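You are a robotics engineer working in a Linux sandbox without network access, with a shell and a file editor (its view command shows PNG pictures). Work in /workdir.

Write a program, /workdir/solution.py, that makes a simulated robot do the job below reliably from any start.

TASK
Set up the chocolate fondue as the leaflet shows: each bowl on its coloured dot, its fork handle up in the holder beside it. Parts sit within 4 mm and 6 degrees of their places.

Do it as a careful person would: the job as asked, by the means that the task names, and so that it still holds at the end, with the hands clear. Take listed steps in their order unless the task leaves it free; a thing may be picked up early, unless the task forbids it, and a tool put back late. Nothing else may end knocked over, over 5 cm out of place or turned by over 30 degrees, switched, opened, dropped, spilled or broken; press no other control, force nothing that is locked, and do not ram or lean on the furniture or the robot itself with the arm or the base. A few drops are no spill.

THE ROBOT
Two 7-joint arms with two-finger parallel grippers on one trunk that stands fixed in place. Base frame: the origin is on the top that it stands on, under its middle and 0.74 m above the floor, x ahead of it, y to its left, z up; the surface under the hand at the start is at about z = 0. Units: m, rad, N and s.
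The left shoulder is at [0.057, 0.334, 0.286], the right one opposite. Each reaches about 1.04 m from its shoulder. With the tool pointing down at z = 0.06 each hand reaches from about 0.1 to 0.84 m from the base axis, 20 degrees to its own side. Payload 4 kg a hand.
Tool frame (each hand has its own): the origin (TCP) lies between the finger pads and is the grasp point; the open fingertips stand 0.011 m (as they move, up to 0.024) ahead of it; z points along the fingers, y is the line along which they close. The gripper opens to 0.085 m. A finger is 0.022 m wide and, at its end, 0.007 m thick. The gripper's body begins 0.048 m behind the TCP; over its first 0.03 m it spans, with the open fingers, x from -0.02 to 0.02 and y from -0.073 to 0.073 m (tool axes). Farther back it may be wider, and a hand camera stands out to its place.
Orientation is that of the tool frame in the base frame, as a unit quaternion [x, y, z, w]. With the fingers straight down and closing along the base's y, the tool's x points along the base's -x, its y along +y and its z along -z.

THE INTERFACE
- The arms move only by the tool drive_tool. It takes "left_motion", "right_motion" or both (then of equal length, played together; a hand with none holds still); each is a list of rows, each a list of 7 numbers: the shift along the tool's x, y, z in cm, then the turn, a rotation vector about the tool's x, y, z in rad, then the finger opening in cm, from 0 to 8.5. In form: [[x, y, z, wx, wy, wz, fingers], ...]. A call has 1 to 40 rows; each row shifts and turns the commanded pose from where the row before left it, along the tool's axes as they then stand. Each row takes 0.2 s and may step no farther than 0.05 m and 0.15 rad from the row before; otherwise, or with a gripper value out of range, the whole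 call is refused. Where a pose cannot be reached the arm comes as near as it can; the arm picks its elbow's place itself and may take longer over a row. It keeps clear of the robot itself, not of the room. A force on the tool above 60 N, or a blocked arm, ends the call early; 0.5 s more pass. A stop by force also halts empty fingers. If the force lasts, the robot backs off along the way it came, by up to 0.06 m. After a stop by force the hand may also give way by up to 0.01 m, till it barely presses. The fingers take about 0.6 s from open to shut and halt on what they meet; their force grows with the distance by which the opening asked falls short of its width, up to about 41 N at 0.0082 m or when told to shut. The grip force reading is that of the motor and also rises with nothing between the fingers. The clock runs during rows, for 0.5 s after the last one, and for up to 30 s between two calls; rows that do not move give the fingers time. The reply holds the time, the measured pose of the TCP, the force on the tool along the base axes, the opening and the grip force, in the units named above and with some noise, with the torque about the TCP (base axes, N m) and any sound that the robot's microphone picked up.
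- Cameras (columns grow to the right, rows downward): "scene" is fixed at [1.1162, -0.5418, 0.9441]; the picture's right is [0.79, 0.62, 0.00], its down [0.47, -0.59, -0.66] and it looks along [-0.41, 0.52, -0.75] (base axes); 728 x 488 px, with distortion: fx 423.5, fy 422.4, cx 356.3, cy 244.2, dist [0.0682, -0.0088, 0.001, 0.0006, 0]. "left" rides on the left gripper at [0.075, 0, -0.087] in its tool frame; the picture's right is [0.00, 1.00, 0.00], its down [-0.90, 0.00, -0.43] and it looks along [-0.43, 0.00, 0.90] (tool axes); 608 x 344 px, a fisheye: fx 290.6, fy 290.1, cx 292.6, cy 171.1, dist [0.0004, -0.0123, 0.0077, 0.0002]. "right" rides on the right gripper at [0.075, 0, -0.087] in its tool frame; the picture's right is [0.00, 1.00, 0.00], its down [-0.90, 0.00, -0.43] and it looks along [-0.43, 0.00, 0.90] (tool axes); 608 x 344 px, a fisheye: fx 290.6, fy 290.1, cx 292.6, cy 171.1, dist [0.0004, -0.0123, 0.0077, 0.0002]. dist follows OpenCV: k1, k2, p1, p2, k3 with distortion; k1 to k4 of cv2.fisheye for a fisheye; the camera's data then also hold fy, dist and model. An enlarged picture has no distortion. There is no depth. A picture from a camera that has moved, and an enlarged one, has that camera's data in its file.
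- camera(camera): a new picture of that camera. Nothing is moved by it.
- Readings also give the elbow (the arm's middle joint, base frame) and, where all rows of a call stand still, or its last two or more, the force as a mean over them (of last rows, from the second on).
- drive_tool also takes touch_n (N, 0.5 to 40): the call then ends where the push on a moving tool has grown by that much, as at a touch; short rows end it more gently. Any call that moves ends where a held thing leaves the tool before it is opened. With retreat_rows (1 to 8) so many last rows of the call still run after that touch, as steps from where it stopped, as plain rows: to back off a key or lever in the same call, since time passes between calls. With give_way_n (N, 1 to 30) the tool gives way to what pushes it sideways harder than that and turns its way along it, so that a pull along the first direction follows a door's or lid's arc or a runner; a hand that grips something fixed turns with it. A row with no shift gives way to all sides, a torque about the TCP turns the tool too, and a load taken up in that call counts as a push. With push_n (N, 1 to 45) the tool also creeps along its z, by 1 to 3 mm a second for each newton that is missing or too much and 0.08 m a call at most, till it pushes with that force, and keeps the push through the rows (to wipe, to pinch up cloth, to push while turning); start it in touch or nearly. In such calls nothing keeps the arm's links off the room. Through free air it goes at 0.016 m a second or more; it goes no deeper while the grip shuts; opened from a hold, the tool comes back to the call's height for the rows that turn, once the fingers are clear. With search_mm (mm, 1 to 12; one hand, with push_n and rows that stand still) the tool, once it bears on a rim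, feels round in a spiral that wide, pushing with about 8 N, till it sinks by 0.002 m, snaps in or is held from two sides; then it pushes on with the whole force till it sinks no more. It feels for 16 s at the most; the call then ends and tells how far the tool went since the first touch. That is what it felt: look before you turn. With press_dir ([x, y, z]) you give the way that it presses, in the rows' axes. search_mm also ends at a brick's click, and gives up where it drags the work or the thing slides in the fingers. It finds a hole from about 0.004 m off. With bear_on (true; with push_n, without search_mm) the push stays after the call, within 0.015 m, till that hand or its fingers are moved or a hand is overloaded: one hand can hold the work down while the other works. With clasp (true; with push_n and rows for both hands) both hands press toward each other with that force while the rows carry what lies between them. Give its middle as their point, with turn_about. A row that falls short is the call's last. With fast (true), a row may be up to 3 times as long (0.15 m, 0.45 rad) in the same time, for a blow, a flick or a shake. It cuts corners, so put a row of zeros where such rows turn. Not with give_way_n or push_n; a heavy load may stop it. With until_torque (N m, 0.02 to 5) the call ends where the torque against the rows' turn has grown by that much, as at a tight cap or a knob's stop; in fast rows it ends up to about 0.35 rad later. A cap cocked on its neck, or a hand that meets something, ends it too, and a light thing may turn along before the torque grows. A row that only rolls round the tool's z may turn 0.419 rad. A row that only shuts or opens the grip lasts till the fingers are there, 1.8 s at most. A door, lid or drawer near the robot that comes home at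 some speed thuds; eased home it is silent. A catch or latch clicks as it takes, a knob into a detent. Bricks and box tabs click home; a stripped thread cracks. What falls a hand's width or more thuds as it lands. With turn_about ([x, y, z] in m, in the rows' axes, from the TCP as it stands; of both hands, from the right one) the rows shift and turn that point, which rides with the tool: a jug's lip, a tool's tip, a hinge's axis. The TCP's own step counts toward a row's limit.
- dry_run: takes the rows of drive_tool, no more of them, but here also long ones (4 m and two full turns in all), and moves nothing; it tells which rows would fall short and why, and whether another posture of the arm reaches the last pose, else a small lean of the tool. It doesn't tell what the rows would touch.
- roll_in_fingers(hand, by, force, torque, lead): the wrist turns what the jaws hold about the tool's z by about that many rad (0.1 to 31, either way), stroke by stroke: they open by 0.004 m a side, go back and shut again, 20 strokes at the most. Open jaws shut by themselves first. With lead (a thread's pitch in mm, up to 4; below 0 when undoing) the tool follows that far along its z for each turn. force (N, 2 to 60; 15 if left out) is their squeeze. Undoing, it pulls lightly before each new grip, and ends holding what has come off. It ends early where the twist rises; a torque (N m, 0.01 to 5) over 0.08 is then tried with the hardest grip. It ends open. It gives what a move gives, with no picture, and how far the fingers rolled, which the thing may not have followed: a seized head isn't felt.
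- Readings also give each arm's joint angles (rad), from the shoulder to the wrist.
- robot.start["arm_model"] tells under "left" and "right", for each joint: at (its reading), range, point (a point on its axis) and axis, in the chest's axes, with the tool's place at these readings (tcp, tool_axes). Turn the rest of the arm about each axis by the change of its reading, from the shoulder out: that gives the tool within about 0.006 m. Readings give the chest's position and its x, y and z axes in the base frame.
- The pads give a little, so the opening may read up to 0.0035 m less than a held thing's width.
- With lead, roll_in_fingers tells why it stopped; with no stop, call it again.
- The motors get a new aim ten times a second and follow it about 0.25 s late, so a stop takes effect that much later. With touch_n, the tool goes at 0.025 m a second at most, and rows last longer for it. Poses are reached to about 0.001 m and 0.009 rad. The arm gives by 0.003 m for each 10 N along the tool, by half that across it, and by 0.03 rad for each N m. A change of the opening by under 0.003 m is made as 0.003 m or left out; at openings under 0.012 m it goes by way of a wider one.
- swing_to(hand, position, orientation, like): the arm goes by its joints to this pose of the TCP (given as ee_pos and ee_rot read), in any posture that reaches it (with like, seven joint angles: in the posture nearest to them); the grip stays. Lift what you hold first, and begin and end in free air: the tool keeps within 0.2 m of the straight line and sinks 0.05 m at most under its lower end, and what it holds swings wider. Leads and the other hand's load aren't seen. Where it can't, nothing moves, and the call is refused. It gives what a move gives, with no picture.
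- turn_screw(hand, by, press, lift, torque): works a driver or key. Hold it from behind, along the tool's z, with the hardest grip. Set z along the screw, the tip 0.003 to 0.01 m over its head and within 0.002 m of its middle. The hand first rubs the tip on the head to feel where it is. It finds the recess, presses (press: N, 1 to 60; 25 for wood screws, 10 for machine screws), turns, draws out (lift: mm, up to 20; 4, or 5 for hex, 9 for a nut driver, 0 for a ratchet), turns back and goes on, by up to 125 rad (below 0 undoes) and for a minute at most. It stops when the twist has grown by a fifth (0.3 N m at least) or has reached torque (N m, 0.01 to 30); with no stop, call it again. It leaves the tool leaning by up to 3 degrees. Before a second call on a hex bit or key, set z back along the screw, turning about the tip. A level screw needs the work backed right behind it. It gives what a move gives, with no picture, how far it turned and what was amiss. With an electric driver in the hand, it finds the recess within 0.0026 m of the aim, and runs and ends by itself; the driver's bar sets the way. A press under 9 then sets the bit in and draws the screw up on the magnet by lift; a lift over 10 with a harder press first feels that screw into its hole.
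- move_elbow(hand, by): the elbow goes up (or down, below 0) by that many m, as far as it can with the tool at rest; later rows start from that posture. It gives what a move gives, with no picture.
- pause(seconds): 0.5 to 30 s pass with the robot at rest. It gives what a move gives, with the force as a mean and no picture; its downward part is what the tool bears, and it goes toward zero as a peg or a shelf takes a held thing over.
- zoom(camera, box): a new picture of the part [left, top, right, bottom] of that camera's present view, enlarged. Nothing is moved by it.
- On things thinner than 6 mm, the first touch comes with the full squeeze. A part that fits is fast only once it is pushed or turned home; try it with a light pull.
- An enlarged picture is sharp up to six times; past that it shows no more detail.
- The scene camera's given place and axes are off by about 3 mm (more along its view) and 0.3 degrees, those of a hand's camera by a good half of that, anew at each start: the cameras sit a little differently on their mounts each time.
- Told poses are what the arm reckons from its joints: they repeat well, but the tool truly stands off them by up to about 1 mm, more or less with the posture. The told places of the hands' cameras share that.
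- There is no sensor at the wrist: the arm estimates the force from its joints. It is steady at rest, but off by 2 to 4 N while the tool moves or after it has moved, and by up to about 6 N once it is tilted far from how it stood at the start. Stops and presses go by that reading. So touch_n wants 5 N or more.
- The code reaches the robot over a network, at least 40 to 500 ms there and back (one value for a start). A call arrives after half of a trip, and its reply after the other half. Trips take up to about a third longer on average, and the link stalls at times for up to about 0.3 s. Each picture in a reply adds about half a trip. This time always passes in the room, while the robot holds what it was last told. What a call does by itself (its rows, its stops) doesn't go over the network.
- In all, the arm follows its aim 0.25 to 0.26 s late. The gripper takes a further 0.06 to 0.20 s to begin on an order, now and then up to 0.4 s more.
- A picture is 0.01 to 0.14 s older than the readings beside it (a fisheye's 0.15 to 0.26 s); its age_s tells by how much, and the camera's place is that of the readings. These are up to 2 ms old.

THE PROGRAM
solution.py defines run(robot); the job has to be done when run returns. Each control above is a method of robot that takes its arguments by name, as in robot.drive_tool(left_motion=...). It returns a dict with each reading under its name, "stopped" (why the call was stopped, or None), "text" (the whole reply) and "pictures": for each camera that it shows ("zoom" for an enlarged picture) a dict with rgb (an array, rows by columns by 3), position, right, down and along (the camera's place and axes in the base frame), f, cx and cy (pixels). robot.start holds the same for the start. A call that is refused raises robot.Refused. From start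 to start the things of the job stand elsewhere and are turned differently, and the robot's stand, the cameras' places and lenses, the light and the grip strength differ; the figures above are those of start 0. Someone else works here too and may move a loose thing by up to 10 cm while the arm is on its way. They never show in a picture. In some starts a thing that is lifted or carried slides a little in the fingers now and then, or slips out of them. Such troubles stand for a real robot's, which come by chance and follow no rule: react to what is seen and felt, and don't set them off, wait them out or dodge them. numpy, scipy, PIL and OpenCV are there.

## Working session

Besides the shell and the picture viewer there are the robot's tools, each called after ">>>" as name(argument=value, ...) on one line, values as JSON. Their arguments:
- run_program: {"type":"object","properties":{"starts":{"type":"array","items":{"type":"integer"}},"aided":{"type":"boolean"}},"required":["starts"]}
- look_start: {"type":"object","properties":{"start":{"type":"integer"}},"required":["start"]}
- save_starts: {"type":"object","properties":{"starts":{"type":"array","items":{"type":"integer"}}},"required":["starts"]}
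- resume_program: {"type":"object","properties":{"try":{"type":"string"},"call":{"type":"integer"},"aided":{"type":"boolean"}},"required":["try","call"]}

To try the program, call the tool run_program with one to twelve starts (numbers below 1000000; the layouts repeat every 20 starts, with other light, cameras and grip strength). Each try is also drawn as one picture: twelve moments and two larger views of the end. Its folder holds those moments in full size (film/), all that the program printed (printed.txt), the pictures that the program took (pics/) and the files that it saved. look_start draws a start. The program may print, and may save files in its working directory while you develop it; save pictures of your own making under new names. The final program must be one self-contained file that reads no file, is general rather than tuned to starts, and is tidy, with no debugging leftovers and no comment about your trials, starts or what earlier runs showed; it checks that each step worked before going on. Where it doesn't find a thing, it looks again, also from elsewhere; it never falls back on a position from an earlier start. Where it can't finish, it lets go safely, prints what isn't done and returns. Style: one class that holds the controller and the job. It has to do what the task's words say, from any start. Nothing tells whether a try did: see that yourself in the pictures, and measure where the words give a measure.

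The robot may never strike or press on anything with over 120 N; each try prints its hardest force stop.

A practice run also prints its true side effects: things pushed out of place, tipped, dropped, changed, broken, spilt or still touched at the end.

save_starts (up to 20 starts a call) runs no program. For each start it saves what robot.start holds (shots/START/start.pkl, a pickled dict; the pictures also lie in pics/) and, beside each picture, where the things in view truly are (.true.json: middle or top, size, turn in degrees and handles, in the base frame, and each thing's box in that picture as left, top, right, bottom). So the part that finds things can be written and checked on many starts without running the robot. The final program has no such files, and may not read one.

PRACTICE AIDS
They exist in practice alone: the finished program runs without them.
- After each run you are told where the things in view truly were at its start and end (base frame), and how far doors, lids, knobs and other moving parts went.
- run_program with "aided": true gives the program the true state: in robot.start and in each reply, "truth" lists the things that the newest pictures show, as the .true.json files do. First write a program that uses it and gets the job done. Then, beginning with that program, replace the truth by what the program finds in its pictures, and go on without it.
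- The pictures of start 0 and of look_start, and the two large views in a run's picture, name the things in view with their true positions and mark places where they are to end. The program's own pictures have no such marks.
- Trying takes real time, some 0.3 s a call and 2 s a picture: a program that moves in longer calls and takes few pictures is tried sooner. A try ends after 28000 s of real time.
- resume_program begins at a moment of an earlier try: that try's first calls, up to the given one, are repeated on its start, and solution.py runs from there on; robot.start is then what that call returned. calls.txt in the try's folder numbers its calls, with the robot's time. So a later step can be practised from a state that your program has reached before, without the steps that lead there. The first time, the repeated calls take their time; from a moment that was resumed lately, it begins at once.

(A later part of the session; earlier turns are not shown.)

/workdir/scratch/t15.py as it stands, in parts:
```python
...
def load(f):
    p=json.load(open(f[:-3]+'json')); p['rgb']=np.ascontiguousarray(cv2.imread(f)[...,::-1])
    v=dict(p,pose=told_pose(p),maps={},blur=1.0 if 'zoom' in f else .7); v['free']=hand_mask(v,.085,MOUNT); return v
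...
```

```bash
cd /workdir; cp scratch/solution_043.py solution.py; for s in 655 646; do echo == $s; grep -n -B12 -A6 "held up" runs/046_start$s/log.txt | grep -v "  m[0-9]" | cut -c1-210; done; cut -c1-200 scratch/k4n.txt | grep -v "set up.'\] \[\]" | tail; cut -c1-260 scratch/k1n.txt | tail -20
```

```text
== 655
402- 357.7 #130    drive l 20  [511.0, -59.0, 220.0] err [-0.4, -1.2, 0.4] 0.001 w85.2 F [-1.3, 4.9, -0.2] [1.0, 0.5, 0.0, 1.6, 0.7, 0.7, 1.7]
403- 361.4 #132    drive l 3  [512.0, -57.0, 219.0] err [0.1, 0.6, 0.3] 0.002 w85.2 F [-0.7, 4.1, 0.1] 
405- 361.4 #133   holder 37 e0.87 s0.68 [0.2, 0.2, -0.4]
406- 361.4 #133   holder 38 e0.87 s0.68 [0.2, -0.4, -0.4]
410- 365.7 #134    drive r 5  [609.0, -58.0, 152.0] err [0.3, -0.2, 0.4] 0.003 w12.0 F [1.0, -1.1, -0.8] 
411- 367.6 #136    drive l 3  [513.0, -59.0, 220.0] err [0.2, 0.3, 0.2] 0.002 w85.2 F [-0.6, 3.7, 0.1] 
412- 371.2 #138    TEXT left hand out of reach, approached as far as the arm can: row 4 (row 4: the arm would meet the other arm; short by 0.008 m and 0.0 rad)
413- 371.2 #138    drive l 34  [512.0, -59.0, 271.0] err [-68.9, -162.3, 140.7] 2.346 w85.2 F [-1.3, 1.9, -1.7] [0.9, 0.5, -0.0, 1.5, 0.7, 0.9, 1.8]
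414: 371.2 #138 PRINT leg 2: the left arm was held up on its way (None)
415- 371.2 #138 SET_DOWN right
416- 376.0 #139    drive l 20  [422.0, 421.0, 320.0] err [1.7, 0.9, -0.3] 0.008 w85.2 F [-0.3, -0.9, 1.0] [0.1, 0.2, 0.4, 1.7, -0.1, 1.3, 1.9]
417- 409.8 #140    drive r 15  [477.0, -336.0, 150.0] err [-0.6, 0.2, 1.3] 0.005 w12.0 F [-0.6, -0.7, -0.7] [0.1, 0.5, 0.2, 1.7, -0.1, 1.1, 0.1]
418- 415.3 #141    stopped: stopped in row 23 (right hand): the force on the tool changed by as much as was asked; the commanded pose now 
419- 415.3 #141    drive r 52 {'touch_n': 8} [477.0, -336.0, 89.0] err [-0.1, 0.5, 89.3] 0.002 w12.0 F [0.1, -1.8, 1.6] 
420- 416.4 #142    drive r 1  [477.0, -336.0, 89.0] err [0.2, 0.0, -0.1] 0.000 w20.8 F [0.4, -2.0, 1.4] 
== 646
310- 347.8 #125    drive l 1  [337.0, 210.0, 138.0] err [-0.1, -0.5, 0.1] 0.004 w21.1 F [-0.3, -1.7, 0.4] 
311- 349.4 #126    drive l 4  [323.0, 213.0, 101.0] err [-0.1, -0.3, 0.2] 0.008 w21.1 F [0.2, -1.2, 1.0] 
312- 351.5 #127    drive l 7 {'touch_n': 9} [317.0, 215.0, 84.0] err [0.5, -0.0, 0.2] 0.007 w21.1 F [-0.3, -0.5, 2.0] 
313- 353.2 #128    drive l 5 {'touch_n': 9} [313.0, 217.0, 72.0] err [0.0, 0.2, -0.8] 0.004 w21.1 F [-1.4, -0.1, 1.1] 
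314- 354.6 #129    drive l 1  [313.0, 217.0, 72.0] err [-0.2, 0.0, 0.0] 0.002 w12.1 F [-1.5, -0.3, 1.4] 
315- 356.7 #130    drive l 7  [312.0, 216.0, 127.0] err [-0.2, -0.5, 0.9] 0.002 w12.1 F [-0.8, -1.4, -3.3] 
316- 356.7 #130 PUT left leg 2
317- 361.7 #131    drive l 20  [484.0, -51.0, 133.0] err [0.7, 0.7, -1.2] 0.004 w12.1 F [-1.1, -1.5, -1.0] [0.7, 1.0, 0.3, 0.8, -0.4, 1.6, -0.4]
318- 369.4 #133    drive r 17  [388.0, -18.0, 220.0] err [0.2, 0.2, -1.8] 0.004 w20.7 F [-0.1, -0.8, -1.9] [2.0, 0.7, 1.3, 1.9, -0.2, 0.8, 2.1]
319- 371.0 #134    drive r 1  [388.0, -18.0, 220.0] err [0.0, -0.2, 0.0] 0.002 w85.0 F [-0.1, -0.9, -1.8] 
320- 374.1 #136    TEXT right hand out of reach, approached as far as the arm can: row 3 (row 3: the arm would meet the other arm; short by 0.006 m and 0.052 rad)
321- 374.1 #136    drive r 9  [393.0, -21.0, 223.0] err [-36.4, 29.9, -21.4] 0.413 w85.0 F [-0.9, -0.9, -2.7] 
322: 374.1 #136 PRINT leg 2: the right arm was held up on its way (None)
323- 374.1 #136 SET_DOWN left
324- 375.2 #137    drive r 1  [393.0, -21.0, 223.0] err [0.0, 0.0, -0.1] 0.003 w85.0 F [-0.9, -0.8, -2.6] 
325- 385.1 #141    swing r 4 [420.0, -420.0, 320.0] [-0.3, 0.2, -0.1, 1.6, 0.0, 1.3, 1.8] off 0.00
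326- 386.1 #142    drive r 1  [420.0, -420.0, 320.0] err [-0.1, 0.2, 0.1] 0.005 w85.0 F [-0.6, 0.2, -0.9] 
327- 419.2 #143    drive l 12  [598.0, 20.0, 133.0] err [-0.2, 0.8, 0.5] 0.008 w12.1 F [-1.6, -1.4, -2.3] 
328- 424.9 #144    stopped: stopped in row 24 (left hand): the force on the tool changed by as much as was asked; the commanded pose now l
23 l(0.5)-128r-173l(0.3)-128r-15l(0.5)-105l-105l(0.3)-120r22 ['The fondue is set up.'] ['tight left None yellow fork']
0 l(0.5)-94r102l(0.2)-79r-26l(0.5)-94l-86l(0.5)-108l-108 ['The fondue is set up.'] ['tight left None red fork']
1 l(0.4)-98r-53l(0.3)-90r-30l(0.3)-98l105l(0.5)-120l98 ['The fondue is set up.'] ['noway right None 6', 'tight right None green fork']
4 l(0.6)-103r145l(0.6)-88l-95l(0.5)-73l107l(0.5)-125r17 ['The fondue is set up.'] ['noway left None 6', 'noway left None 6']
10 l(0.6)-99r119l(0.5)-91r126l(0.4)-91r-24l(0.5)-129l-121 ['The fondue is set up.'] ['noway right None 6']
12 l(0.3)37r-53l(0.3)-98r120l(0.3)-90r68l(0.5)-105r0 ['The fondue is set up.'] ['noway right None 6', 'tight right None green fork', 'noway left None 6', 'noway left None 6']
23 board [0.4  0.08] llrrrllllll-128l-128l-105l-120 sw 3 sim 720s cpu 70s top [60, 92, 121, 91, 133, 130, 160, 159, 90, 60, 334, 263, 192, 90] ['The fondue is set up.'] []
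28 board [0.4  0.09] llrrrllllll-127l-127l-104l-119 sw 6 sim 751s cpu 68s top [60, 62, 61, 92, 133, 130, 160, 159, 90, 60, 234, 264, 101, 90] ['The fondue is set up.'] []
0 board [ 0.55 -0.01] rrrrrrlllll-94l-79l-79l-94 sw 6 sim 734s cpu 37s top [60, 61, 61, 91, 133, 130, 160, 159, 90, 60, 293, 333, 192, 233] ['The fondue is set up.'] []
1 board [ 0.48 -0.01] rrrrrrlllll-98l-90l-83l-120 sw 6 sim 732s cpu 46s top [60, 62, 62, 92, 133, 130, 160, 160, 90, 60, 294, 334, 192, 197] ['The fondue is set up.'] []
2 board [0.5  0.04] rrrrrrlllll-100l-92l-77l-122 sw 6 sim 717s cpu 55s top [60, 62, 92, 92, 133, 130, 160, 160, 90, 60, 335, 334, 90, 299] ['The fondue is set up.'] []
4 board [0.5  0.04] rrrrrrlllll-103l-88l-73l-95 sw 6 sim 720s cpu 66s top [60, 62, 92, 62, 133, 130, 160, 160, 90, 60, 336, 333, 192, 90] ['The fondue is set up.'] []
5 board [ 0.47 -0.  ] rrrrrrlllll-102l-94l-79l-124 sw 6 sim 718s cpu 151s top [60, 62, 62, 92, 133, 130, 160, 160, 90, 60, 334, 334, 193, 228] ['The fondue is set up.'] ['strained left green fork None']
6 board [ 0.46 -0.  ] rrrrrrlllll-102l-94l-87l-109 sw 9 sim 744s cpu 139s top [60, 122, 122, 92, 133, 130, 160, 160, 90, 60, 336, 334, 90, 92] ['The fondue is set up.'] ['strained left green fork None']
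7 board [0.53 0.04] rrrrrrlllll-96l-96l-88l-110 sw 2 sim 702s cpu 66s top [60, 122, 122, 122, 133, 130, 160, 160, 90, 60, 334, 264, 193, 193] ['The fondue is set up.'] ['tight left None None']
9 board [ 0.58 -0.  ] rrrrrrlllll-88l-88l-88l-103 sw 3 sim 699s cpu 62s top [60, 91, 122, 91, 133, 130, 160, 159, 90, 60, 334, 234, 193, 193] ['The fondue is set up.'] []
10 board [ 0.47 -0.01] rrrrrrlllll-99l-91l-84l-106 sw 6 sim 710s cpu 101s top [60, 122, 122, 92, 133, 130, 160, 160, 90, 60, 338, 334, 90, 348] ['The fondue is set up.'] ['strained left green fork None']
11 board [ 0.57 -0.01] rrrrrrlllll-91l-84l-54l-84 sw 9 sim 759s cpu 70s top [60, 62, 62, 91, 133, 130, 160, 160, 90, 60, 333, 333, 192, 192] ['The fondue is set up.'] []
12 board [ 0.48 -0.01] rrrrrrlllll-98l-90l-75l-120 sw 6 sim 739s cpu 115s top [60, 62, 62, 92, 133, 130, 160, 160, 90, 60, 334, 334, 193, 227] ['The fondue is set up.'] []
13 board [ 0.58 -0.01] rrrrrrlllll-90l-90l-83l-105 sw 2 sim 698s cpu 89s top [60, 62, 92, 92, 133, 130, 160, 159, 90, 60, 334, 90, 193, 91] ['The fondue is set up.'] []
14 board [0.4  0.03] rrrrrrlllll-105l-98l-120l-112 sw 6 sim 709s cpu 63s top [60, 62, 62, 92, 133, 130, 160, 160, 90, 60, 294, 334, 100, 316] ['The fondue is set up.'] []
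15 board [ 0.58 -0.01] rrrrrrlllll-90l-90l-83l-105 sw 4 sim 722s cpu 49s top [60, 122, 122, 92, 133, 130, 160, 159, 90, 60, 334, 234, 193, 193] ['The fondue is set up.'] []
16 board [ 0.48 -0.01] rrrrrrlllll-97l-89l-74l-119 sw 6 sim 721s cpu 60s top [60, 92, 122, 92, 133, 130, 160, 160, 90, 60, 294, 334, 193, 196] ['The fondue is set up.'] ['strained left green fork None']
17 board [0.51 0.04] rrrrrrlllll-99l-91l-69l-121 sw 6 sim 726s cpu 53s top [60, 62, 92, 92, 133, 130, 160, 160, 90, 60, 334, 334, 193, 257] ['The fondue is set up.'] []
18 board [ 0.58 -0.01] rrrrrrlllll-83l-83l-53l-105 sw 6 sim 742s cpu 49s top [60, 92, 122, 92, 132, 130, 160, 159, 90, 60, 334, 333, 192, 92] ['The fondue is set up.'] ['noway left None 6', 'noway left None 6', 'strained left None None']
19 board [ 0.58 -0.01] rrrrrrlllll-90l-98l-83l-106 sw 3 sim 690s cpu 43s top [60, 122, 122, 62, 132, 130, 60, 60, 159, 160, 334, 91, 233, 91] ['The fondue is set up.'] []
```

```bash
cd /workdir; cut -c1-60,150-300 scratch/k1.txt | grep -i "strain\|noway" | head; grep -n "INSTALL yellow bowl" runs/046_start655/log.txt; awk '/INSTALL yellow bowl/{f=1} f' runs/046_start655/log.txt | grep -v "  m[0-9]* \(red\|green\|blue\|yellow fork\|fork\)\|elbow" | cut -c1-175 | head -130
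```

```text
705: 804.8 #306 INSTALL yellow bowl
723: 830.0 #317 INSTALL yellow bowl
775: 868.2 #334 INSTALL yellow bowl
919:1062.8 #428 INSTALL yellow bowl
 804.8 #306 INSTALL yellow bowl
 804.8 #306 TAKE yellow bowl
 809.5 #307    drive r 13  [420.0, -419.0, 320.0] err [-0.1, 1.0, 0.1] 0.005 w85.2 F [1.6, -0.2, 0.1] 
 809.5 #307  plan left yellow bowl 0.015 3.5 1.0s (np.int64(6), np.int64(0))
 815.7 #308    drive l 22  [580.0, 437.0, 108.0] err [-0.3, 0.2, 0.4] 0.001 w85.2 F [0.2, -0.3, 2.2] [-0.3, 0.7, -0.1, 1.5, 0.1, 0.9, 1.7]
 815.7 #309   m342 yellow bowl [79] e0.91 p0.99 s0.99 d [-0.1, -0.0, -0.1] [-0.1, -0.0, -0.0] err[0.8, -0.2, -0.7] tilt 0
 817.7 #310    drive l 1  [580.0, 437.0, 108.0] err [-0.1, -0.3, -0.6] 0.003 w68.4 F [0.4, -0.2, 2.3] 
 819.3 #311    drive l 4  [580.0, 438.0, 68.0] err [-0.3, 0.4, 0.2] 0.001 w68.4 F [-1.0, 0.8, 2.6] 
 821.4 #312    drive l 7 {'touch_n': 9} [580.0, 437.0, 50.0] err [-0.3, -0.5, 0.1] 0.001 w68.4 F [0.5, -0.1, 1.5] 
 823.2 #313    drive l 5 {'touch_n': 9} [580.0, 437.0, 38.0] err [0.0, -0.3, 0.6] 0.001 w68.4 F [-0.6, 0.0, 2.0] 
 824.9 #314    drive l 1  [580.0, 437.0, 38.0] err [0.0, 0.0, 0.1] 0.000 w55.2 F [-0.6, -0.3, 2.2] 
 826.9 #315    stopped: stopped in row 7 (left hand): the held thing left the tool; the commanded pose is now the measured one
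 826.9 #315 PRINT yellow bowl: the yellow bowl slipped out
 828.0 #316    drive l 1  [580.0, 437.0, 92.0] err [0.2, 0.0, 0.4] 0.002 w54.4 F [-0.5, 0.6, 0.4] 
 830.0 #317    drive l 6  [580.0, 437.0, 137.0] err [0.1, 0.0, 0.2] 0.000 w54.4 F [1.2, -0.2, 0.0] 
 830.0 #317 INSTALL yellow bowl
 830.0 #317 FIND yellow bowl
 832.0 #318    drive l 6  [582.0, 431.0, 220.0] err [-0.5, 0.0, -0.3] 0.002 w54.4 F [-0.3, 0.0, 0.7] 
 833.4 #319    drive l 1  [582.0, 431.0, 220.0] err [0.0, -0.1, -0.1] 0.002 w85.2 F [-0.2, 0.0, 0.6] 
 839.0 #321    drive l 22  [582.0, 443.0, 220.0] err [0.2, -0.6, -0.5] 0.007 w85.2 F [0.0, -0.2, 0.9] [0.1, 0.6, 0.5, 1.3, -0.3, 1.3, -0.6]
 839.0 #322   m344 yellow bowl [80, 81] e0.11 p-0.10 s0.09 d [-0.1, 0.2, -0.3] [-0.1, 0.0, 0.0] err[-42.1, -334.5, 11.9] tilt 0
 839.0 #322   m345 yellow bowl [80, 81] e0.59 p0.19 s0.50 d [2.3, 11.4, -5.7] [-13.4, 3.3, 0.0] err[-38.6, -319.3, 6.0] tilt 0
 839.0 #322   m346 yellow bowl [80, 81] e0.61 p0.15 s0.49 d [-0.1, 0.4, -0.6] [-0.4, -0.1, 0.0] err[-38.7, -318.8, 5.3] tilt 0
 839.0 #322   m347 yellow bowl [80, 81] e0.82 p0.99 s0.99 d [-0.5, 0.6, -1.7] [-0.5, 0.1, 0.0] err[0.3, 1.0, -3.3] tilt 0
 839.0 #322   m348 yellow bowl [80, 81] e0.82 p0.98 s0.99 d [-2.4, 0.3, -0.1] [1.0, 4.1, -0.0] err[-0.9, 0.9, -3.4] tilt 0
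 839.0 #322   m349 yellow bowl [80, 81] e0.82 p0.98 s0.99 d [-0.2, 0.2, 0.1] [0.7, 0.6, -0.0] err[-0.9, 1.0, -3.3] tilt 0
 839.0 #322   m350 yellow bowl [80, 81] e0.78 p0.98 s0.99 d [-2.3, 5.0, -13.9] [0.3, 0.1, -0.0] err[0.7, 0.5, -1.5] tilt 0
 839.0 #322   m351 yellow bowl [80, 81] e0.82 p0.98 s0.99 d [-1.3, -0.4, -1.5] [-2.0, 1.4, 0.0] err[-0.2, 0.8, -3.0] tilt 0
 839.0 #322   m352 yellow bowl [80, 81] e0.82 p0.98 s0.99 d [-0.0, 0.0, -0.0] [-0.0, -0.0, 0.0] err[-0.2, 0.8, -3.0] tilt 0
 839.0 #322   m353 yellow bowl [80, 81] e0.57 p0.28 s0.89 d [2.5, -0.6, 7.5] [-1.7, -0.0, -0.8] err[31.0, -128.6, 15.0] tilt 0
 839.0 #322   m354 yellow bowl [80, 81] e0.41 p0.43 s0.86 d [-0.7, -5.7, -0.5] [-0.7, -0.1, -1.6] err[53.5, -130.0, 7.2] tilt 0
 839.0 #322   m355 yellow bowl [80, 81] e0.70 p0.70 s0.76 d [-5.7, 1.1, 15.5] [-32.8, -3.6, -9.4] err[50.8, -131.7, 13.3] tilt 0
 839.0 #322   m356 yellow bowl [80, 81] e0.63 p0.67 s0.57 d [0.0, 0.0, -0.3] [0.6, -0.0, 0.0] err[50.8, -131.6, 13.1] tilt 0
 839.0 #322   m357 yellow bowl [80, 81] e0.27 p0.62 s0.99 d [1.1, 0.3, 0.3] [-0.4, -0.2, 0.0] err[2.5, -0.5, 8.2] tilt 0
 839.0 #322   m358 yellow bowl [80, 81] e0.58 p0.73 s0.98 d [6.5, 7.4, 15.4] [-31.5, -18.8, 26.9] err[5.4, -1.4, 13.6] tilt 0
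 839.0 #322   m359 yellow bowl [80, 81] e0.58 p0.75 s0.98 d [-3.0, -3.4, -0.6] [0.9, -5.0, -4.4] err[4.0, -3.8, 12.1] tilt 0
 839.0 #322   m360 yellow bowl [80, 81] e0.37 p0.36 s0.99 d [-2.1, -1.8, -0.8] [0.2, 0.5, 2.9] err[2.2, -16.5, 7.0] tilt 0
 839.0 #322   m361 yellow bowl [80, 81] e0.45 p0.36 s0.96 d [-0.3, 1.2, -0.5] [-0.9, -2.6, 1.0] err[2.0, -15.0, 7.4] tilt 0
 839.0 #322   m362 yellow bowl [80, 81] e0.45 p0.36 s0.99 d [0.0, -0.0, -0.2] [-0.1, -0.2, 0.1] err[2.0, -15.0, 7.3] tilt 0
 839.0 #322   m363 yellow bowl [80, 81] e0.55 p0.21 s0.94 d [2.1, -1.7, -2.6] [-2.5, -0.0, -1.0] err[19.6, -127.2, 19.6] tilt 0
 839.0 #322   m364 yellow bowl [80, 81] e0.27 p0.56 s0.99 d [-0.3, -0.5, 1.6] [-0.3, -0.1, -0.1] err[6.4, -5.0, 24.5] tilt 0
 839.0 #322   m365 yellow bowl [80, 81] e0.50 p0.67 s0.99 d [-0.8, 7.3, -19.1] [45.9, 15.9, 5.2] err[6.2, -3.8, 18.5] tilt 0
 839.0 #322   m366 yellow bowl [80, 81] e0.52 p0.67 s0.99 d [-3.8, -1.4, -3.4] [0.2, 4.1, -3.2] err[3.9, -5.0, 15.5] tilt 0
 839.0 #322   m367 yellow bowl [80, 81] e0.30 p0.40 s0.99 d [-2.3, 2.5, -3.6] [-0.1, -0.6, 0.5] err[-37.5, -3.5, 19.6] tilt 0
 839.0 #322   m368 yellow bowl [80, 81] e0.37 p0.38 s0.99 d [-4.5, -0.2, 3.6] [1.6, 9.6, -2.2] err[-42.3, -4.3, 20.3] tilt 0
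 839.0 #322   m369 yellow bowl [80, 81] e0.37 p0.39 s0.99 d [-0.1, 0.3, -0.2] [-0.0, 0.3, -0.4] err[-42.5, -4.2, 20.1] tilt 0
 839.0 #322   m370 yellow bowl [80, 81] e0.30 p0.49 s0.99 d [2.0, 1.6, -2.8] [-0.9, 0.2, 0.5] err[-1.6, 35.3, 20.6] tilt 0
 839.0 #322   m371 yellow bowl [80, 81] e0.34 p0.70 s0.98 d [-1.6, -12.5, 7.3] [26.0, -4.8, 8.4] err[-0.5, 24.2, 20.1] tilt 0
 839.0 #322   m372 yellow bowl [80, 81] e0.39 p0.61 s0.98 d [1.2, -0.8, -3.2] [-3.4, 1.1, -2.1] err[-0.1, 22.9, 17.9] tilt 0
 839.0 #322  spot yellow bowl 1.2102204507390197 8.2s [582.2, 437.9, 2.2]
 839.0 #322 TAKE yellow bowl
 848.9 #323  plan left yellow bowl 0.015 3.5 0.9s (np.int64(17), np.int64(2))
 852.0 #324    drive l 7  [578.0, 426.0, 104.0] err [-0.8, 0.2, -0.5] 0.003 w85.2 F [-1.1, 1.4, 1.0] 
 852.0 #325   m373 yellow bowl [82] e0.88 p0.96 s0.99 d [0.1, -0.9, 1.6] [-0.0, -0.0, 0.0] err[0.4, 0.2, -1.7] tilt 0
 853.9 #326    drive l 1  [578.0, 426.0, 104.0] err [0.2, -0.0, -0.1] 0.002 w68.4 F [-1.1, 1.4, 1.0] 
 855.4 #327    drive l 4  [580.0, 431.0, 66.0] err [-0.4, 0.1, -0.6] 0.005 w68.4 F [0.7, 1.1, 1.5] 
 857.6 #328    drive l 7 {'touch_n': 9} [582.0, 434.0, 49.0] err [0.5, -0.5, 0.9] 0.003 w68.4 F [-0.3, 1.4, 1.7] 
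 859.5 #329    drive l 6 {'touch_n': 9} [582.0, 436.0, 36.0] err [-0.1, 0.2, -1.0] 0.003 w68.4 F [-1.0, 0.3, 1.2] 
 860.9 #330    drive l 1  [582.0, 436.0, 36.0] err [0.0, 0.0, 0.1] 0.000 w54.8 F [-1.1, 0.3, 1.2] 
 863.0 #331    drive l 7  [583.0, 436.0, 92.0] err [0.7, -0.1, 1.2] 0.000 w54.8 F [-1.0, 1.6, -1.7] 
 863.0 #331 PUT left yellow bowl
 865.0 #332    stopped: stopped in row 6 (left hand): the held thing left the tool; the commanded pose is now the measured one
 865.0 #332 PRINT yellow bowl: the yellow bowl slipped out
 866.2 #333    drive l 1  [578.0, 406.0, 121.0] err [0.1, 0.0, -0.5] 0.004 w55.2 F [-0.5, 0.7, 0.9] 
 868.2 #334    drive l 6  [577.0, 406.0, 167.0] err [-0.6, -0.2, 0.9] 0.002 w55.2 F [-0.1, 1.0, 0.2] 
 868.2 #334 INSTALL yellow bowl
 868.2 #334 FIND yellow bowl
 870.6 #335    drive l 8  [588.0, 472.0, 210.0] err [-0.3, -0.3, 0.5] 0.004 w55.2 F [1.1, -0.8, 0.4] 
 872.0 #336    drive l 1  [588.0, 472.0, 210.0] err [0.0, 0.1, -0.1] 0.000 w85.2 F [1.1, -0.8, 0.3] 
 877.8 #338    drive l 23  [631.0, 367.0, 209.0] err [1.4, 0.3, -0.6] 0.006 w85.2 F [-0.6, 0.7, 0.7] [0.0, 0.9, 0.0, 0.8, 0.2, 1.7, 0.7]
 877.8 #339   m375 yellow bowl [83, 84] e0.20 p0.05 s0.99 d [0.1, 1.4, -2.2] [-0.7, 0.0, 0.0] err[-51.8, -335.1, 10.0] tilt 0
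 877.8 #339   m376 yellow bowl [83, 84] e0.28 p0.13 s0.99 d [-0.6, 6.6, -2.3] [-13.4, 0.8, 0.0] err[-52.4, -326.1, 9.4] tilt 0
 877.8 #339   m377 yellow bowl [83, 84] e0.28 p0.12 s0.99 d [-0.0, 0.1, 0.1] [-0.3, 0.0, 0.0] err[-52.4, -325.9, 9.5] tilt 0
 877.8 #339   m378 yellow bowl [83, 84] e0.83 p0.93 s0.99 d [-0.1, -0.4, -0.9] [-0.1, 0.4, -0.0] err[0.0, 0.6, -2.8] tilt 0
 877.8 #339   m379 yellow bowl [83, 84] e0.84 p0.93 s0.99 d [-0.2, -0.0, -0.0] [-0.0, 0.4, -0.0] err[-0.1, 0.6, -2.8] tilt 0
 877.8 #339   m380 yellow bowl [83, 84] e0.84 p0.93 s0.99 d [-0.0, 0.0, 0.0] [0.0, 0.0, -0.0] err[-0.1, 0.6, -2.8] tilt 0
 877.8 #339   m381 yellow bowl [83, 84] e0.19 p0.33 s0.97 d [-5.9, -3.8, 4.0] [0.1, -0.1, 0.0] err[52.4, -117.9, 1.4] tilt 0
 877.8 #339   m382 yellow bowl [83, 84] e0.83 p0.93 s0.99 d [-1.9, -6.3, -14.5] [0.1, 0.4, 0.0] err[0.0, 0.9, -2.3] tilt 0
 877.8 #339   m383 yellow bowl [83, 84] e0.83 p0.93 s0.99 d [-0.3, -0.4, -0.5] [-0.2, 0.4, 0.0] err[-0.1, 0.6, -2.8] tilt 0
 877.8 #339   m384 yellow bowl [83, 84] e0.84 p0.93 s0.99 d [-0.0, 0.0, 0.0] [0.0, 0.0, -0.0] err[-0.1, 0.6, -2.8] tilt 0
 877.8 #339   m385 yellow bowl [83, 84] e0.19 p0.20 s0.99 d [0.3, 0.1, 1.5] [-0.3, 0.1, -0.0] err[65.9, -108.5, 14.3] tilt 0
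 877.8 #339   m386 yellow bowl [83, 84] e0.24 p0.08 s0.99 d [3.1, -4.6, 7.9] [-0.2, -0.2, -0.0] err[-58.9, -246.1, 20.2] tilt 0
 877.8 #339   m387 yellow bowl [83, 84] e0.45 p0.72 s0.98 d [2.8, -1.5, -1.1] [-0.2, 0.0, 0.0] err[0.4, -8.3, 6.6] tilt 0
 877.8 #339   m388 yellow bowl [83, 84] e0.46 p0.76 s0.95 d [3.3, 0.4, -3.1] [3.3, -0.5, 11.5] err[0.1, -7.7, 4.4] tilt 0
 877.8 #339   m389 yellow bowl [83, 84] e0.47 p0.77 s0.94 d [2.9, 1.1, 1.1] [-2.0, -0.3, 5.1] err[1.5, -6.7, 5.0] tilt 0
 877.8 #339   m390 yellow bowl [83, 84] e0.33 p0.38 s0.99 d [-1.1, -2.4, -0.0] [0.3, 1.3, -0.2] err[-43.9, -6.3, 7.5] tilt 0
 877.8 #339   m391 yellow bowl [83, 84] e0.39 p0.26 s0.96 d [-0.4, -3.2, 4.6] [0.6, 2.7, 1.8] err[-44.3, -9.0, 11.2] tilt 0
 877.8 #339   m392 yellow bowl [83, 84] e0.40 p0.27 s0.99 d [0.4, 2.2, 2.2] [-0.0, -0.0, -0.1] err[-43.9, -6.8, 13.4] tilt 0
 877.8 #339   m393 yellow bowl [83, 84] e0.31 p0.66 s0.99 d [-1.8, -0.7, -2.4] [0.2, -0.0, -0.4] err[2.2, 13.7, 20.5] tilt 0
 877.8 #339   m394 yellow bowl [83, 84] e0.53 p0.76 s0.99 d [-14.6, -6.5, -7.9] [10.4, -1.8, 31.7] err[-3.0, 8.5, 9.6] tilt 0
 877.8 #339   m395 yellow bowl [83, 84] e0.56 p0.71 s0.98 d [-1.4, -1.0, 1.8] [3.0, 0.3, 5.1] err[-3.0, 8.3, 10.5] tilt 0
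 877.8 #339   m396 yellow bowl [83, 84] e0.31 p0.32 s0.99 d [-1.5, -4.5, -5.6] [-0.0, -0.1, 0.2] err[-41.6, -4.1, 17.5] tilt 0
 877.8 #339  spot yellow bowl 1.2012432588969486 6.3s [591.9, 439.6, 2.7]
 877.8 #339 TAKE yellow bowl
 887.2 #340    drive l 10  [419.0, 420.0, 320.0] err [-1.0, -0.4, 0.1] 0.006 w85.2 F [1.8, -0.9, 0.2] 
 887.2 #340  plan right yellow bowl 0.015 3.5 0.2s (np.int64(16), np.int64(7))
 892.8 #341    drive r 23  [560.0, 385.0, 87.0] err [-1.2, -0.1, -0.7] 0.005 w85.2 F [-2.1, -3.3, 0.3] [0.9, 1.1, -0.1, 1.0, -0.1, 0.3, 0.3]
 892.8 #342   m397 yellow bowl [85] e0.88 p0.91 s0.99 d [-0.0, -0.6, 1.0] [0.1, -0.0, -0.0] err[-0.1, -0.1, -1.7] tilt 0
 894.6 #343    drive r 1  [560.0, 385.0, 87.0] err [0.5, -0.4, 0.0] 0.004 w68.4 F [-2.2, -3.4, 0.1] 
 896.2 #344    drive r 4  [575.0, 410.0, 61.0] err [-0.3, 0.5, -0.2] 0.005 w68.4 F [-2.1, -2.5, 0.0] 
 898.4 #345    drive r 7 {'touch_n': 9} [582.0, 421.0, 48.0] err [0.2, 0.2, 0.2] 0.005 w68.4 F [-2.2, -3.2, -0.3] 
 900.1 #346    drive r 5 {'touch_n': 9} [586.0, 428.0, 40.0] err [0.4, -0.6, 0.5] 0.007 w68.4 F [-1.8, -2.6, 0.0] 
 901.8 #347    drive r 1  [586.0, 428.0, 40.0] err [-0.1, 0.1, 0.2] 0.000 w55.6 F [-1.5, -2.6, -0.4] 
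 904.0 #348    drive r 7  [586.0, 428.0, 96.0] err [-0.3, 0.7, 0.6] 0.000 w55.6 F [-1.6, -3.3, -1.0] 
 904.0 #348 PUT right yellow bowl
 909.0 #349    drive r 20  [528.0, 98.0, 87.0] err [0.2, -0.8, 0.3] 0.006 w55.6 F [-3.5, -1.5, 0.5] [1.4, 0.9, 0.7, 1.9, -0.3, -0.1, -0.5]
 914.3 #351    drive l 20  [568.0, 245.0, 141.0] err [1.3, 1.0, -0.5] 0.008 w85.2 F [0.0, 0.4, 1.1] [-0.5, 1.0, -0.4, 1.3, -0.6, 1.3, 2.2]
 920.8 #353    drive l 26  [584.0, 118.0, 213.0] err [-1.6, -1.4, -1.4] 0.002 w85.2 F [2.2, 0.5, -0.1] [0.4, 0.9, 0.3, 0.8, -0.4, 1.7, -0.5]
 920.8 #354   m399 board [86] e0.78 p0.37 s0.28 d [-0.4, 0.2, 0.4] [0.0, -0.0, -0.1] err[-0.3, 0.5, -0.5] tilt 0
 920.8 #354   holder 87 e0.76 s0.49 [0.5, -0.4, -0.7]
 920.8 #354   holder 88 e0.82 s0.37 [0.4, -0.2, -0.6]
 920.8 #354   m400 yellow bowl [86, 87, 88] e0.89 p0.89 s0.99 d [0.2, 0.3, 0.8] [-0.5, 0.2, -0.2] err[-0.5, -0.2, 0.3] tilt 0
 924.8 #355    drive r 7 {'touch_n': 8} [528.0, 99.0, 72.0] err [0.2, 0.5, -0.3] 0.005 w55.6 F [-3.3, -2.1, 2.4] 
 926.4 #356    drive r 4 {'touch_n': 8} [527.0, 99.0, 66.0] err [-0.2, -0.1, 0.1] 0.004 w55.6 F [-3.2, -2.1, 1.3] 
 928.0 #357    drive r 4 {'touch_n': 8} [528.0, 99.0, 63.0] err [0.1, 0.0, 0.6] 0.004 w55.6 F [-3.2, -1.4, 0.5] 
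 930.0 #358    stopped: stopped in row 7 (right hand): the force on the tool changed by as much as was asked; the commanded pose now l
 930.0 #358    drive r 9 {'touch_n': 8} [528.0, 98.0, 56.0] err [0.8, -0.5, 12.1] 0.004 w55.6 F [-2.5, -2.8, 1.5] 
 931.6 #359    drive r 4  [527.0, 99.0, 79.0] err [-1.4, 0.8, 0.2] 0.002 w55.6 F [-1.6, -0.6, -0.2] 
 934.5 #361    drive l 8  [576.0, 135.0, 210.0] err [0.3, 0.1, 0.8] 0.004 w85.2 F [2.3, -1.1, 0.0] 
 939.2 #363    drive l 17  [578.0, 72.0, 209.0] err [0.2, -0.2, -0.9] 0.002 w85.2 F [0.5, 1.8, 1.2] [0.5, 1.0, 0.2, 0.6, -0.1, 1.8, 0.3]
 939.2 #364   m401 board [89] e0.80 p0.42 s0.27 d [0.2, -0.1, -0.3] [-0.0, 0.0, -0.0] err[-0.0, 0.4, -0.8] tilt 0
 939.2 #364   holder 90 e0.74 s0.34 [0.1, -0.0, -0.5]
 939.2 #364   holder 91 e0.70 s0.23 [0.1, 0.0, -0.2]
 939.2 #364   m402 yellow bowl [89, 90, 91] e0.83 p0.95 s0.92 d [0.9, -0.4, -0.9] [0.1, -0.3, -0.0] err[0.1, 0.4, -0.0] tilt 1
 942.6 #365    drive r 4 {'touch_n': 10} [528.0, 98.0, 73.0] err [0.7, -0.5, 0.4] 0.004 w55.6 F [-3.4, -1.2, 1.0] 
 944.3 #366    drive r 4 {'touch_n': 10} [527.0, 99.0, 66.0] err [-0.1, 0.1, -0.5] 0.003 w55.6 F [-0.6, -0.5, 1.5] 
 945.6 #367    drive r 3 {'touch_n': 10} [527.0, 99.0, 63.0] err [-0.0, -0.2, 0.0] 0.005 w55.6 F [-2.4, -0.7, 1.4] 
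 947.8 #368    stopped: stopped in row 7 (right hand): the force on the tool changed by as much as was asked; the commanded pose now l
 947.8 #368    drive r 8 {'touch_n': 10} [528.0, 100.0, 56.0] err [1.1, 0.5, 11.5] 0.008 w55.6 F [-0.4, -1.1, 1.8] 
 949.3 #369    drive r 4  [528.0, 98.0, 79.0] err [-0.8, -1.2, -0.1] 0.007 w55.6 F [-3.4, -2.2, 0.4] 
```

```bash
cd /workdir; for s in 655 641 646; do echo == $s; grep -A1 "PUT\|changed by as much" runs/046_start$s/log.txt | grep "PUT\|touch_n" | cut -c1-125 | sed 's/drive //; s/touch_n//' | awk '{printf "%s | ", $0} /touch|\{/{print ""}' | cut -c1-170; done | head -60; python3 - <<'EOF'
import pickle,cv2,numpy as np
D=pickle.load(open('/workdir/runs/046_start655/dev.pkl','rb'))
ims=[cv2.resize(cv2.imdecode(D['views'][i]['rgb'],1)[...,::-1],(420,420),interpolation=cv2.INTER_AREA) for i in (86,87,88)]
cv2.imwrite('/workdir/scratch/a.png',np.hstack(ims))
EOF
```

```text
== 655
  96.4 #40 PUT right tealight |  119.4 #50    r 9 {'': 8} [579.0, -9.0, 47.0] err [-0.3, 0.5, 9.4] 0.008 w37.6 F [-0.5, -1.1, 2.0]  | 
 190.2 #73 PUT right leg 1 |  212.4 #83    r 12 {'': 8} [524.0, -10.0, 92.0] err [0.0, 0.1, 9.1] 0.006 w11.6 F [0.6, -0.9, 1.5]  | 
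 305.0 #112    r 47 {'': 8} [476.0, -335.0, 73.0] err [0.5, 0.9, 72.9] 0.000 w12.0 F [-0.8, 0.5, 1.5]  | 
 346.9 #127 PUT right leg 2 |  415.3 #141    r 52 {'': 8} [477.0, -336.0, 89.0] err [-0.1, 0.5, 89.3] 0.002 w12.0 F [0.1, -1.8, 1.6]  | 
 458.9 #157 PUT left leg 2 |  484.5 #167    l 12 {'': 8} [608.0, -54.0, 90.0] err [0.2, -0.5, 9.7] 0.002 w11.6 F [0.5, 0.7, 2.7]  | 
 527.0 #184 PUT right leg 3 |  549.1 #194    r 12 {'': 8} [608.0, 40.0, 91.0] err [0.1, -0.3, 9.2] 0.003 w12.0 F [-0.2, -1.5, 1.3]  | 
 583.7 #210 PUT right ring |  606.6 #220    r 11 {'': 8} [553.0, 26.0, 120.0] err [0.2, 0.2, 9.7] 0.002 w7.2 F [-0.2, -0.9, 1.3]  | 
 639.3 #236 PUT right pot |  668.8 #246    r 16 {'': 8} [551.0, -39.0, 137.0] err [0.9, 0.8, 8.4] 0.005 w8.8 F [-1.0, -2.1, 0.1]  | 
 703.7 #262 PUT left green bowl |  732.4 #272    l 8 {'': 8} [541.0, -124.0, 51.0] err [0.4, -0.7, 8.5] 0.003 w53.6 F [0.2, 1.7, 2.0]  | 
 767.7 #289 PUT left red bowl |  793.6 #299    l 8 {'': 8} [620.0, -120.0, 50.0] err [0.5, 0.0, 9.3] 0.003 w55.2 F [0.1, 0.4, 2.3]  | 
 863.0 #331 PUT left yellow bowl |  904.0 #348 PUT right yellow bowl |  930.0 #358    r 9 {'': 8} [528.0, 98.0, 56.0] err [0.8, -0.5, 12.1] 0.004 w55.6 F [-2.5, -2.8, 1.5
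 947.8 #368    r 8 {'': 10} [528.0, 100.0, 56.0] err [1.1, 0.5, 11.5] 0.008 w55.6 F [-0.4, -1.1, 1.8]  | 
 956.9 #374    r 8 {'': 12} [528.0, 100.0, 56.0] err [1.2, 0.2, 11.6] 0.008 w55.6 F [-1.1, -1.3, 3.4]  | 
 966.2 #380    r 8 {'': 12} [528.0, 99.0, 56.0] err [0.8, -0.1, 11.3] 0.010 w55.6 F [-1.6, -0.9, 2.3]  | 
 984.5 #390    r 8 {'': 12} [528.0, 98.0, 57.0] err [0.9, -0.3, 12.7] 0.005 w55.6 F [-1.3, -1.1, 2.0]  | 
1000.7 #400    r 8 {'': 12} [528.0, 99.0, 57.0] err [1.0, -0.2, 12.8] 0.003 w55.6 F [-0.7, -2.5, 1.9]  | 
1010.0 #406    r 8 {'': 12} [529.0, 99.0, 56.0] err [1.3, -0.3, 12.4] 0.007 w55.6 F [-0.8, -1.3, 2.3]  | 
1019.2 #412    r 8 {'': 12} [528.0, 99.0, 57.0] err [0.6, 0.4, 12.4] 0.008 w55.6 F [-2.3, -3.3, 1.6]  | 
1035.4 #422    r 8 {'': 12} [528.0, 98.0, 57.0] err [1.2, -0.4, 12.5] 0.009 w55.6 F [-0.8, -0.9, 2.2]  | 
1059.4 #426    r 35 {'': 8} [419.0, 192.0, 35.0] err [-0.3, 0.8, 35.3] 0.000 w55.6 F [-1.9, -3.4, -0.2]  | 
1104.7 #446 PUT right yellow bowl | 1131.8 #456    r 9 {'': 8} [540.0, 102.0, 51.0] err [0.6, -0.0, 9.5] 0.001 w54.0 F [-0.3, -0.5, 1.2]  | 
1166.8 #473 PUT left blue bowl | 1203.6 #489 PUT left blue bowl | 1225.6 #499    l 8 {'': 8} [620.0, 103.0, 50.0] err [0.2, 0.4, 8.3] 0.005 w54.0 F [0.2, -1.2, 0.4]  | 
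== 641
 104.3 #43 PUT right tealight |  144.9 #61    r 8 {'': 8} [480.0, -10.0, 48.0] err [0.3, -0.1, 9.4] 0.004 w36.8 F [-0.2, 0.6, 2.2]  | 
 208.5 #87 PUT right leg 1 |  237.6 #97    r 12 {'': 8} [425.0, -10.0, 91.0] err [-0.2, -0.2, 9.3] 0.002 w11.6 F [0.5, 0.7, 2.1]  | 
 331.5 #122    r 47 {'': 8} [621.0, -37.0, 73.0] err [0.0, 0.8, 73.4] 0.000 w12.0 F [-1.0, -0.1, 2.0]  | 
 373.7 #137 PUT right leg 2 |  393.7 #147    r 12 {'': 8} [509.0, -58.0, 104.0] err [0.7, 0.1, 23.1] 0.004 w11.6 F [0.7, 0.5, -1.3]  | 
 412.3 #157    r 12 {'': 10} [509.0, -59.0, 91.0] err [0.3, -0.2, 9.4] 0.003 w11.6 F [0.1, 1.9, 2.0]  | 
 457.2 #176 PUT right leg 3 |  492.8 #192    r 12 {'': 8} [508.0, 39.0, 90.0] err [0.2, 0.1, 9.1] 0.006 w12.0 F [0.2, 0.5, 2.2]  | 
 561.2 #221 PUT right ring |  605.8 #239    r 11 {'': 8} [526.0, -3.0, 118.0] err [0.6, 0.9, 8.5] 0.004 w7.1 F [0.2, 1.2, 1.0]  | 
 653.0 #261 PUT right pot |  678.8 #271    r 16 {'': 8} [482.0, 33.0, 136.0] err [0.8, -0.6, 8.9] 0.002 w8.8 F [0.6, 0.9, -2.0]  | 
 717.2 #289 PUT left green bowl |  746.9 #299    l 8 {'': 8} [441.0, -122.0, 51.0] err [0.2, -0.3, 8.6] 0.004 w54.0 F [0.1, 0.0, -1.2]  | 
 785.6 #316 PUT left red bowl |  812.6 #326    l 8 {'': 8} [521.0, -122.0, 52.0] err [0.8, 0.3, 8.1] 0.005 w55.6 F [-0.7, 1.0, 0.0]  | 
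 848.9 #342 PUT left yellow bowl |  881.0 #356    l 8 {'': 8} [440.0, 104.0, 51.0] err [0.0, 0.1, 8.7] 0.006 w55.2 F [-0.5, 1.3, 0.3]  | 
 927.8 #379 PUT left blue bowl |  957.3 #390    l 8 {'': 8} [520.0, 103.0, 52.0] err [-0.5, 0.1, 9.0] 0.002 w54.0 F [-1.6, -0.9, -0.9]  | 
== 646
 123.2 #49 PUT right tealight |  155.7 #64    r 9 {'': 8} [456.0, -2.0, 50.0] err [0.1, 0.5, 8.9] 0.004 w37.1 F [-1.0, 0.9, 0.7]  | 
 194.6 #80 PUT right leg 1 |  217.0 #90    r 12 {'': 8} [400.0, 2.0, 92.0] err [0.4, -0.0, 9.2] 0.003 w12.1 F [0.2, -1.4, -0.7]  | 
 311.1 #115    r 46 {'': 8} [309.0, 219.0, 74.0] err [-0.1, -0.3, 73.6] 0.000 w11.7 F [-0.7, -0.3, -0.4]  | 
 356.7 #130 PUT left leg 2 |  424.9 #144    l 47 {'': 8} [598.0, 18.0, 72.0] err [-0.2, -1.2, 71.6] 0.003 w12.1 F [0.3, -0.6, 0.6]  | 
 467.6 #160 PUT left leg 2 |  487.5 #170    l 12 {'': 8} [480.0, -52.0, 90.0] err [0.2, -0.1, 9.8] 0.002 w11.7 F [-0.9, -0.9, -1.1]  | 
 523.5 #186 PUT right leg 3 |  550.7 #196    r 12 {'': 8} [487.0, 43.0, 91.0] err [0.4, -0.1, 8.8] 0.003 w11.7 F [-2.0, 0.3, -0.9]  | 
 581.9 #212 PUT right ring |  623.9 #230    r 10 {'': 8} [501.0, 1.0, 119.0] err [0.2, 0.3, 9.2] 0.003 w7.0 F [-0.3, 0.6, -0.5]  | 
 672.3 #253 PUT right pot |  710.6 #269    r 16 {'': 8} [419.0, 24.0, 136.0] err [0.9, 0.5, 9.0] 0.003 w9.0 F [-0.5, -1.0, -3.1]  | 
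 746.0 #287 PUT left green bowl |  770.9 #297    l 8 {'': 8} [407.0, -110.0, 50.0] err [0.1, -0.2, 8.5] 0.005 w54.2 F [0.8, -1.1, -0.2]  | 
 807.8 #314 PUT left red bowl |  832.5 #324    l 8 {'': 8} [487.0, -116.0, 52.0] err [-0.4, -0.1, 8.0] 0.008 w55.0 F [0.2, 0.7, 0.7]  | 
 869.4 #341 PUT left yellow bowl |  889.8 #351    l 8 {'': 8} [424.0, 113.0, 51.0] err [-0.2, 0.5, 8.5] 0.005 w55.0 F [0.9, -1.5, 1.6]  | 
 926.4 #369 PUT left blue bowl |  950.5 #379    l 8 {'': 8} [503.0, 107.0, 51.0] err [0.2, -0.6, 8.8] 0.005 w54.2 F [1.7, -0.3, 0.3]  | 
```

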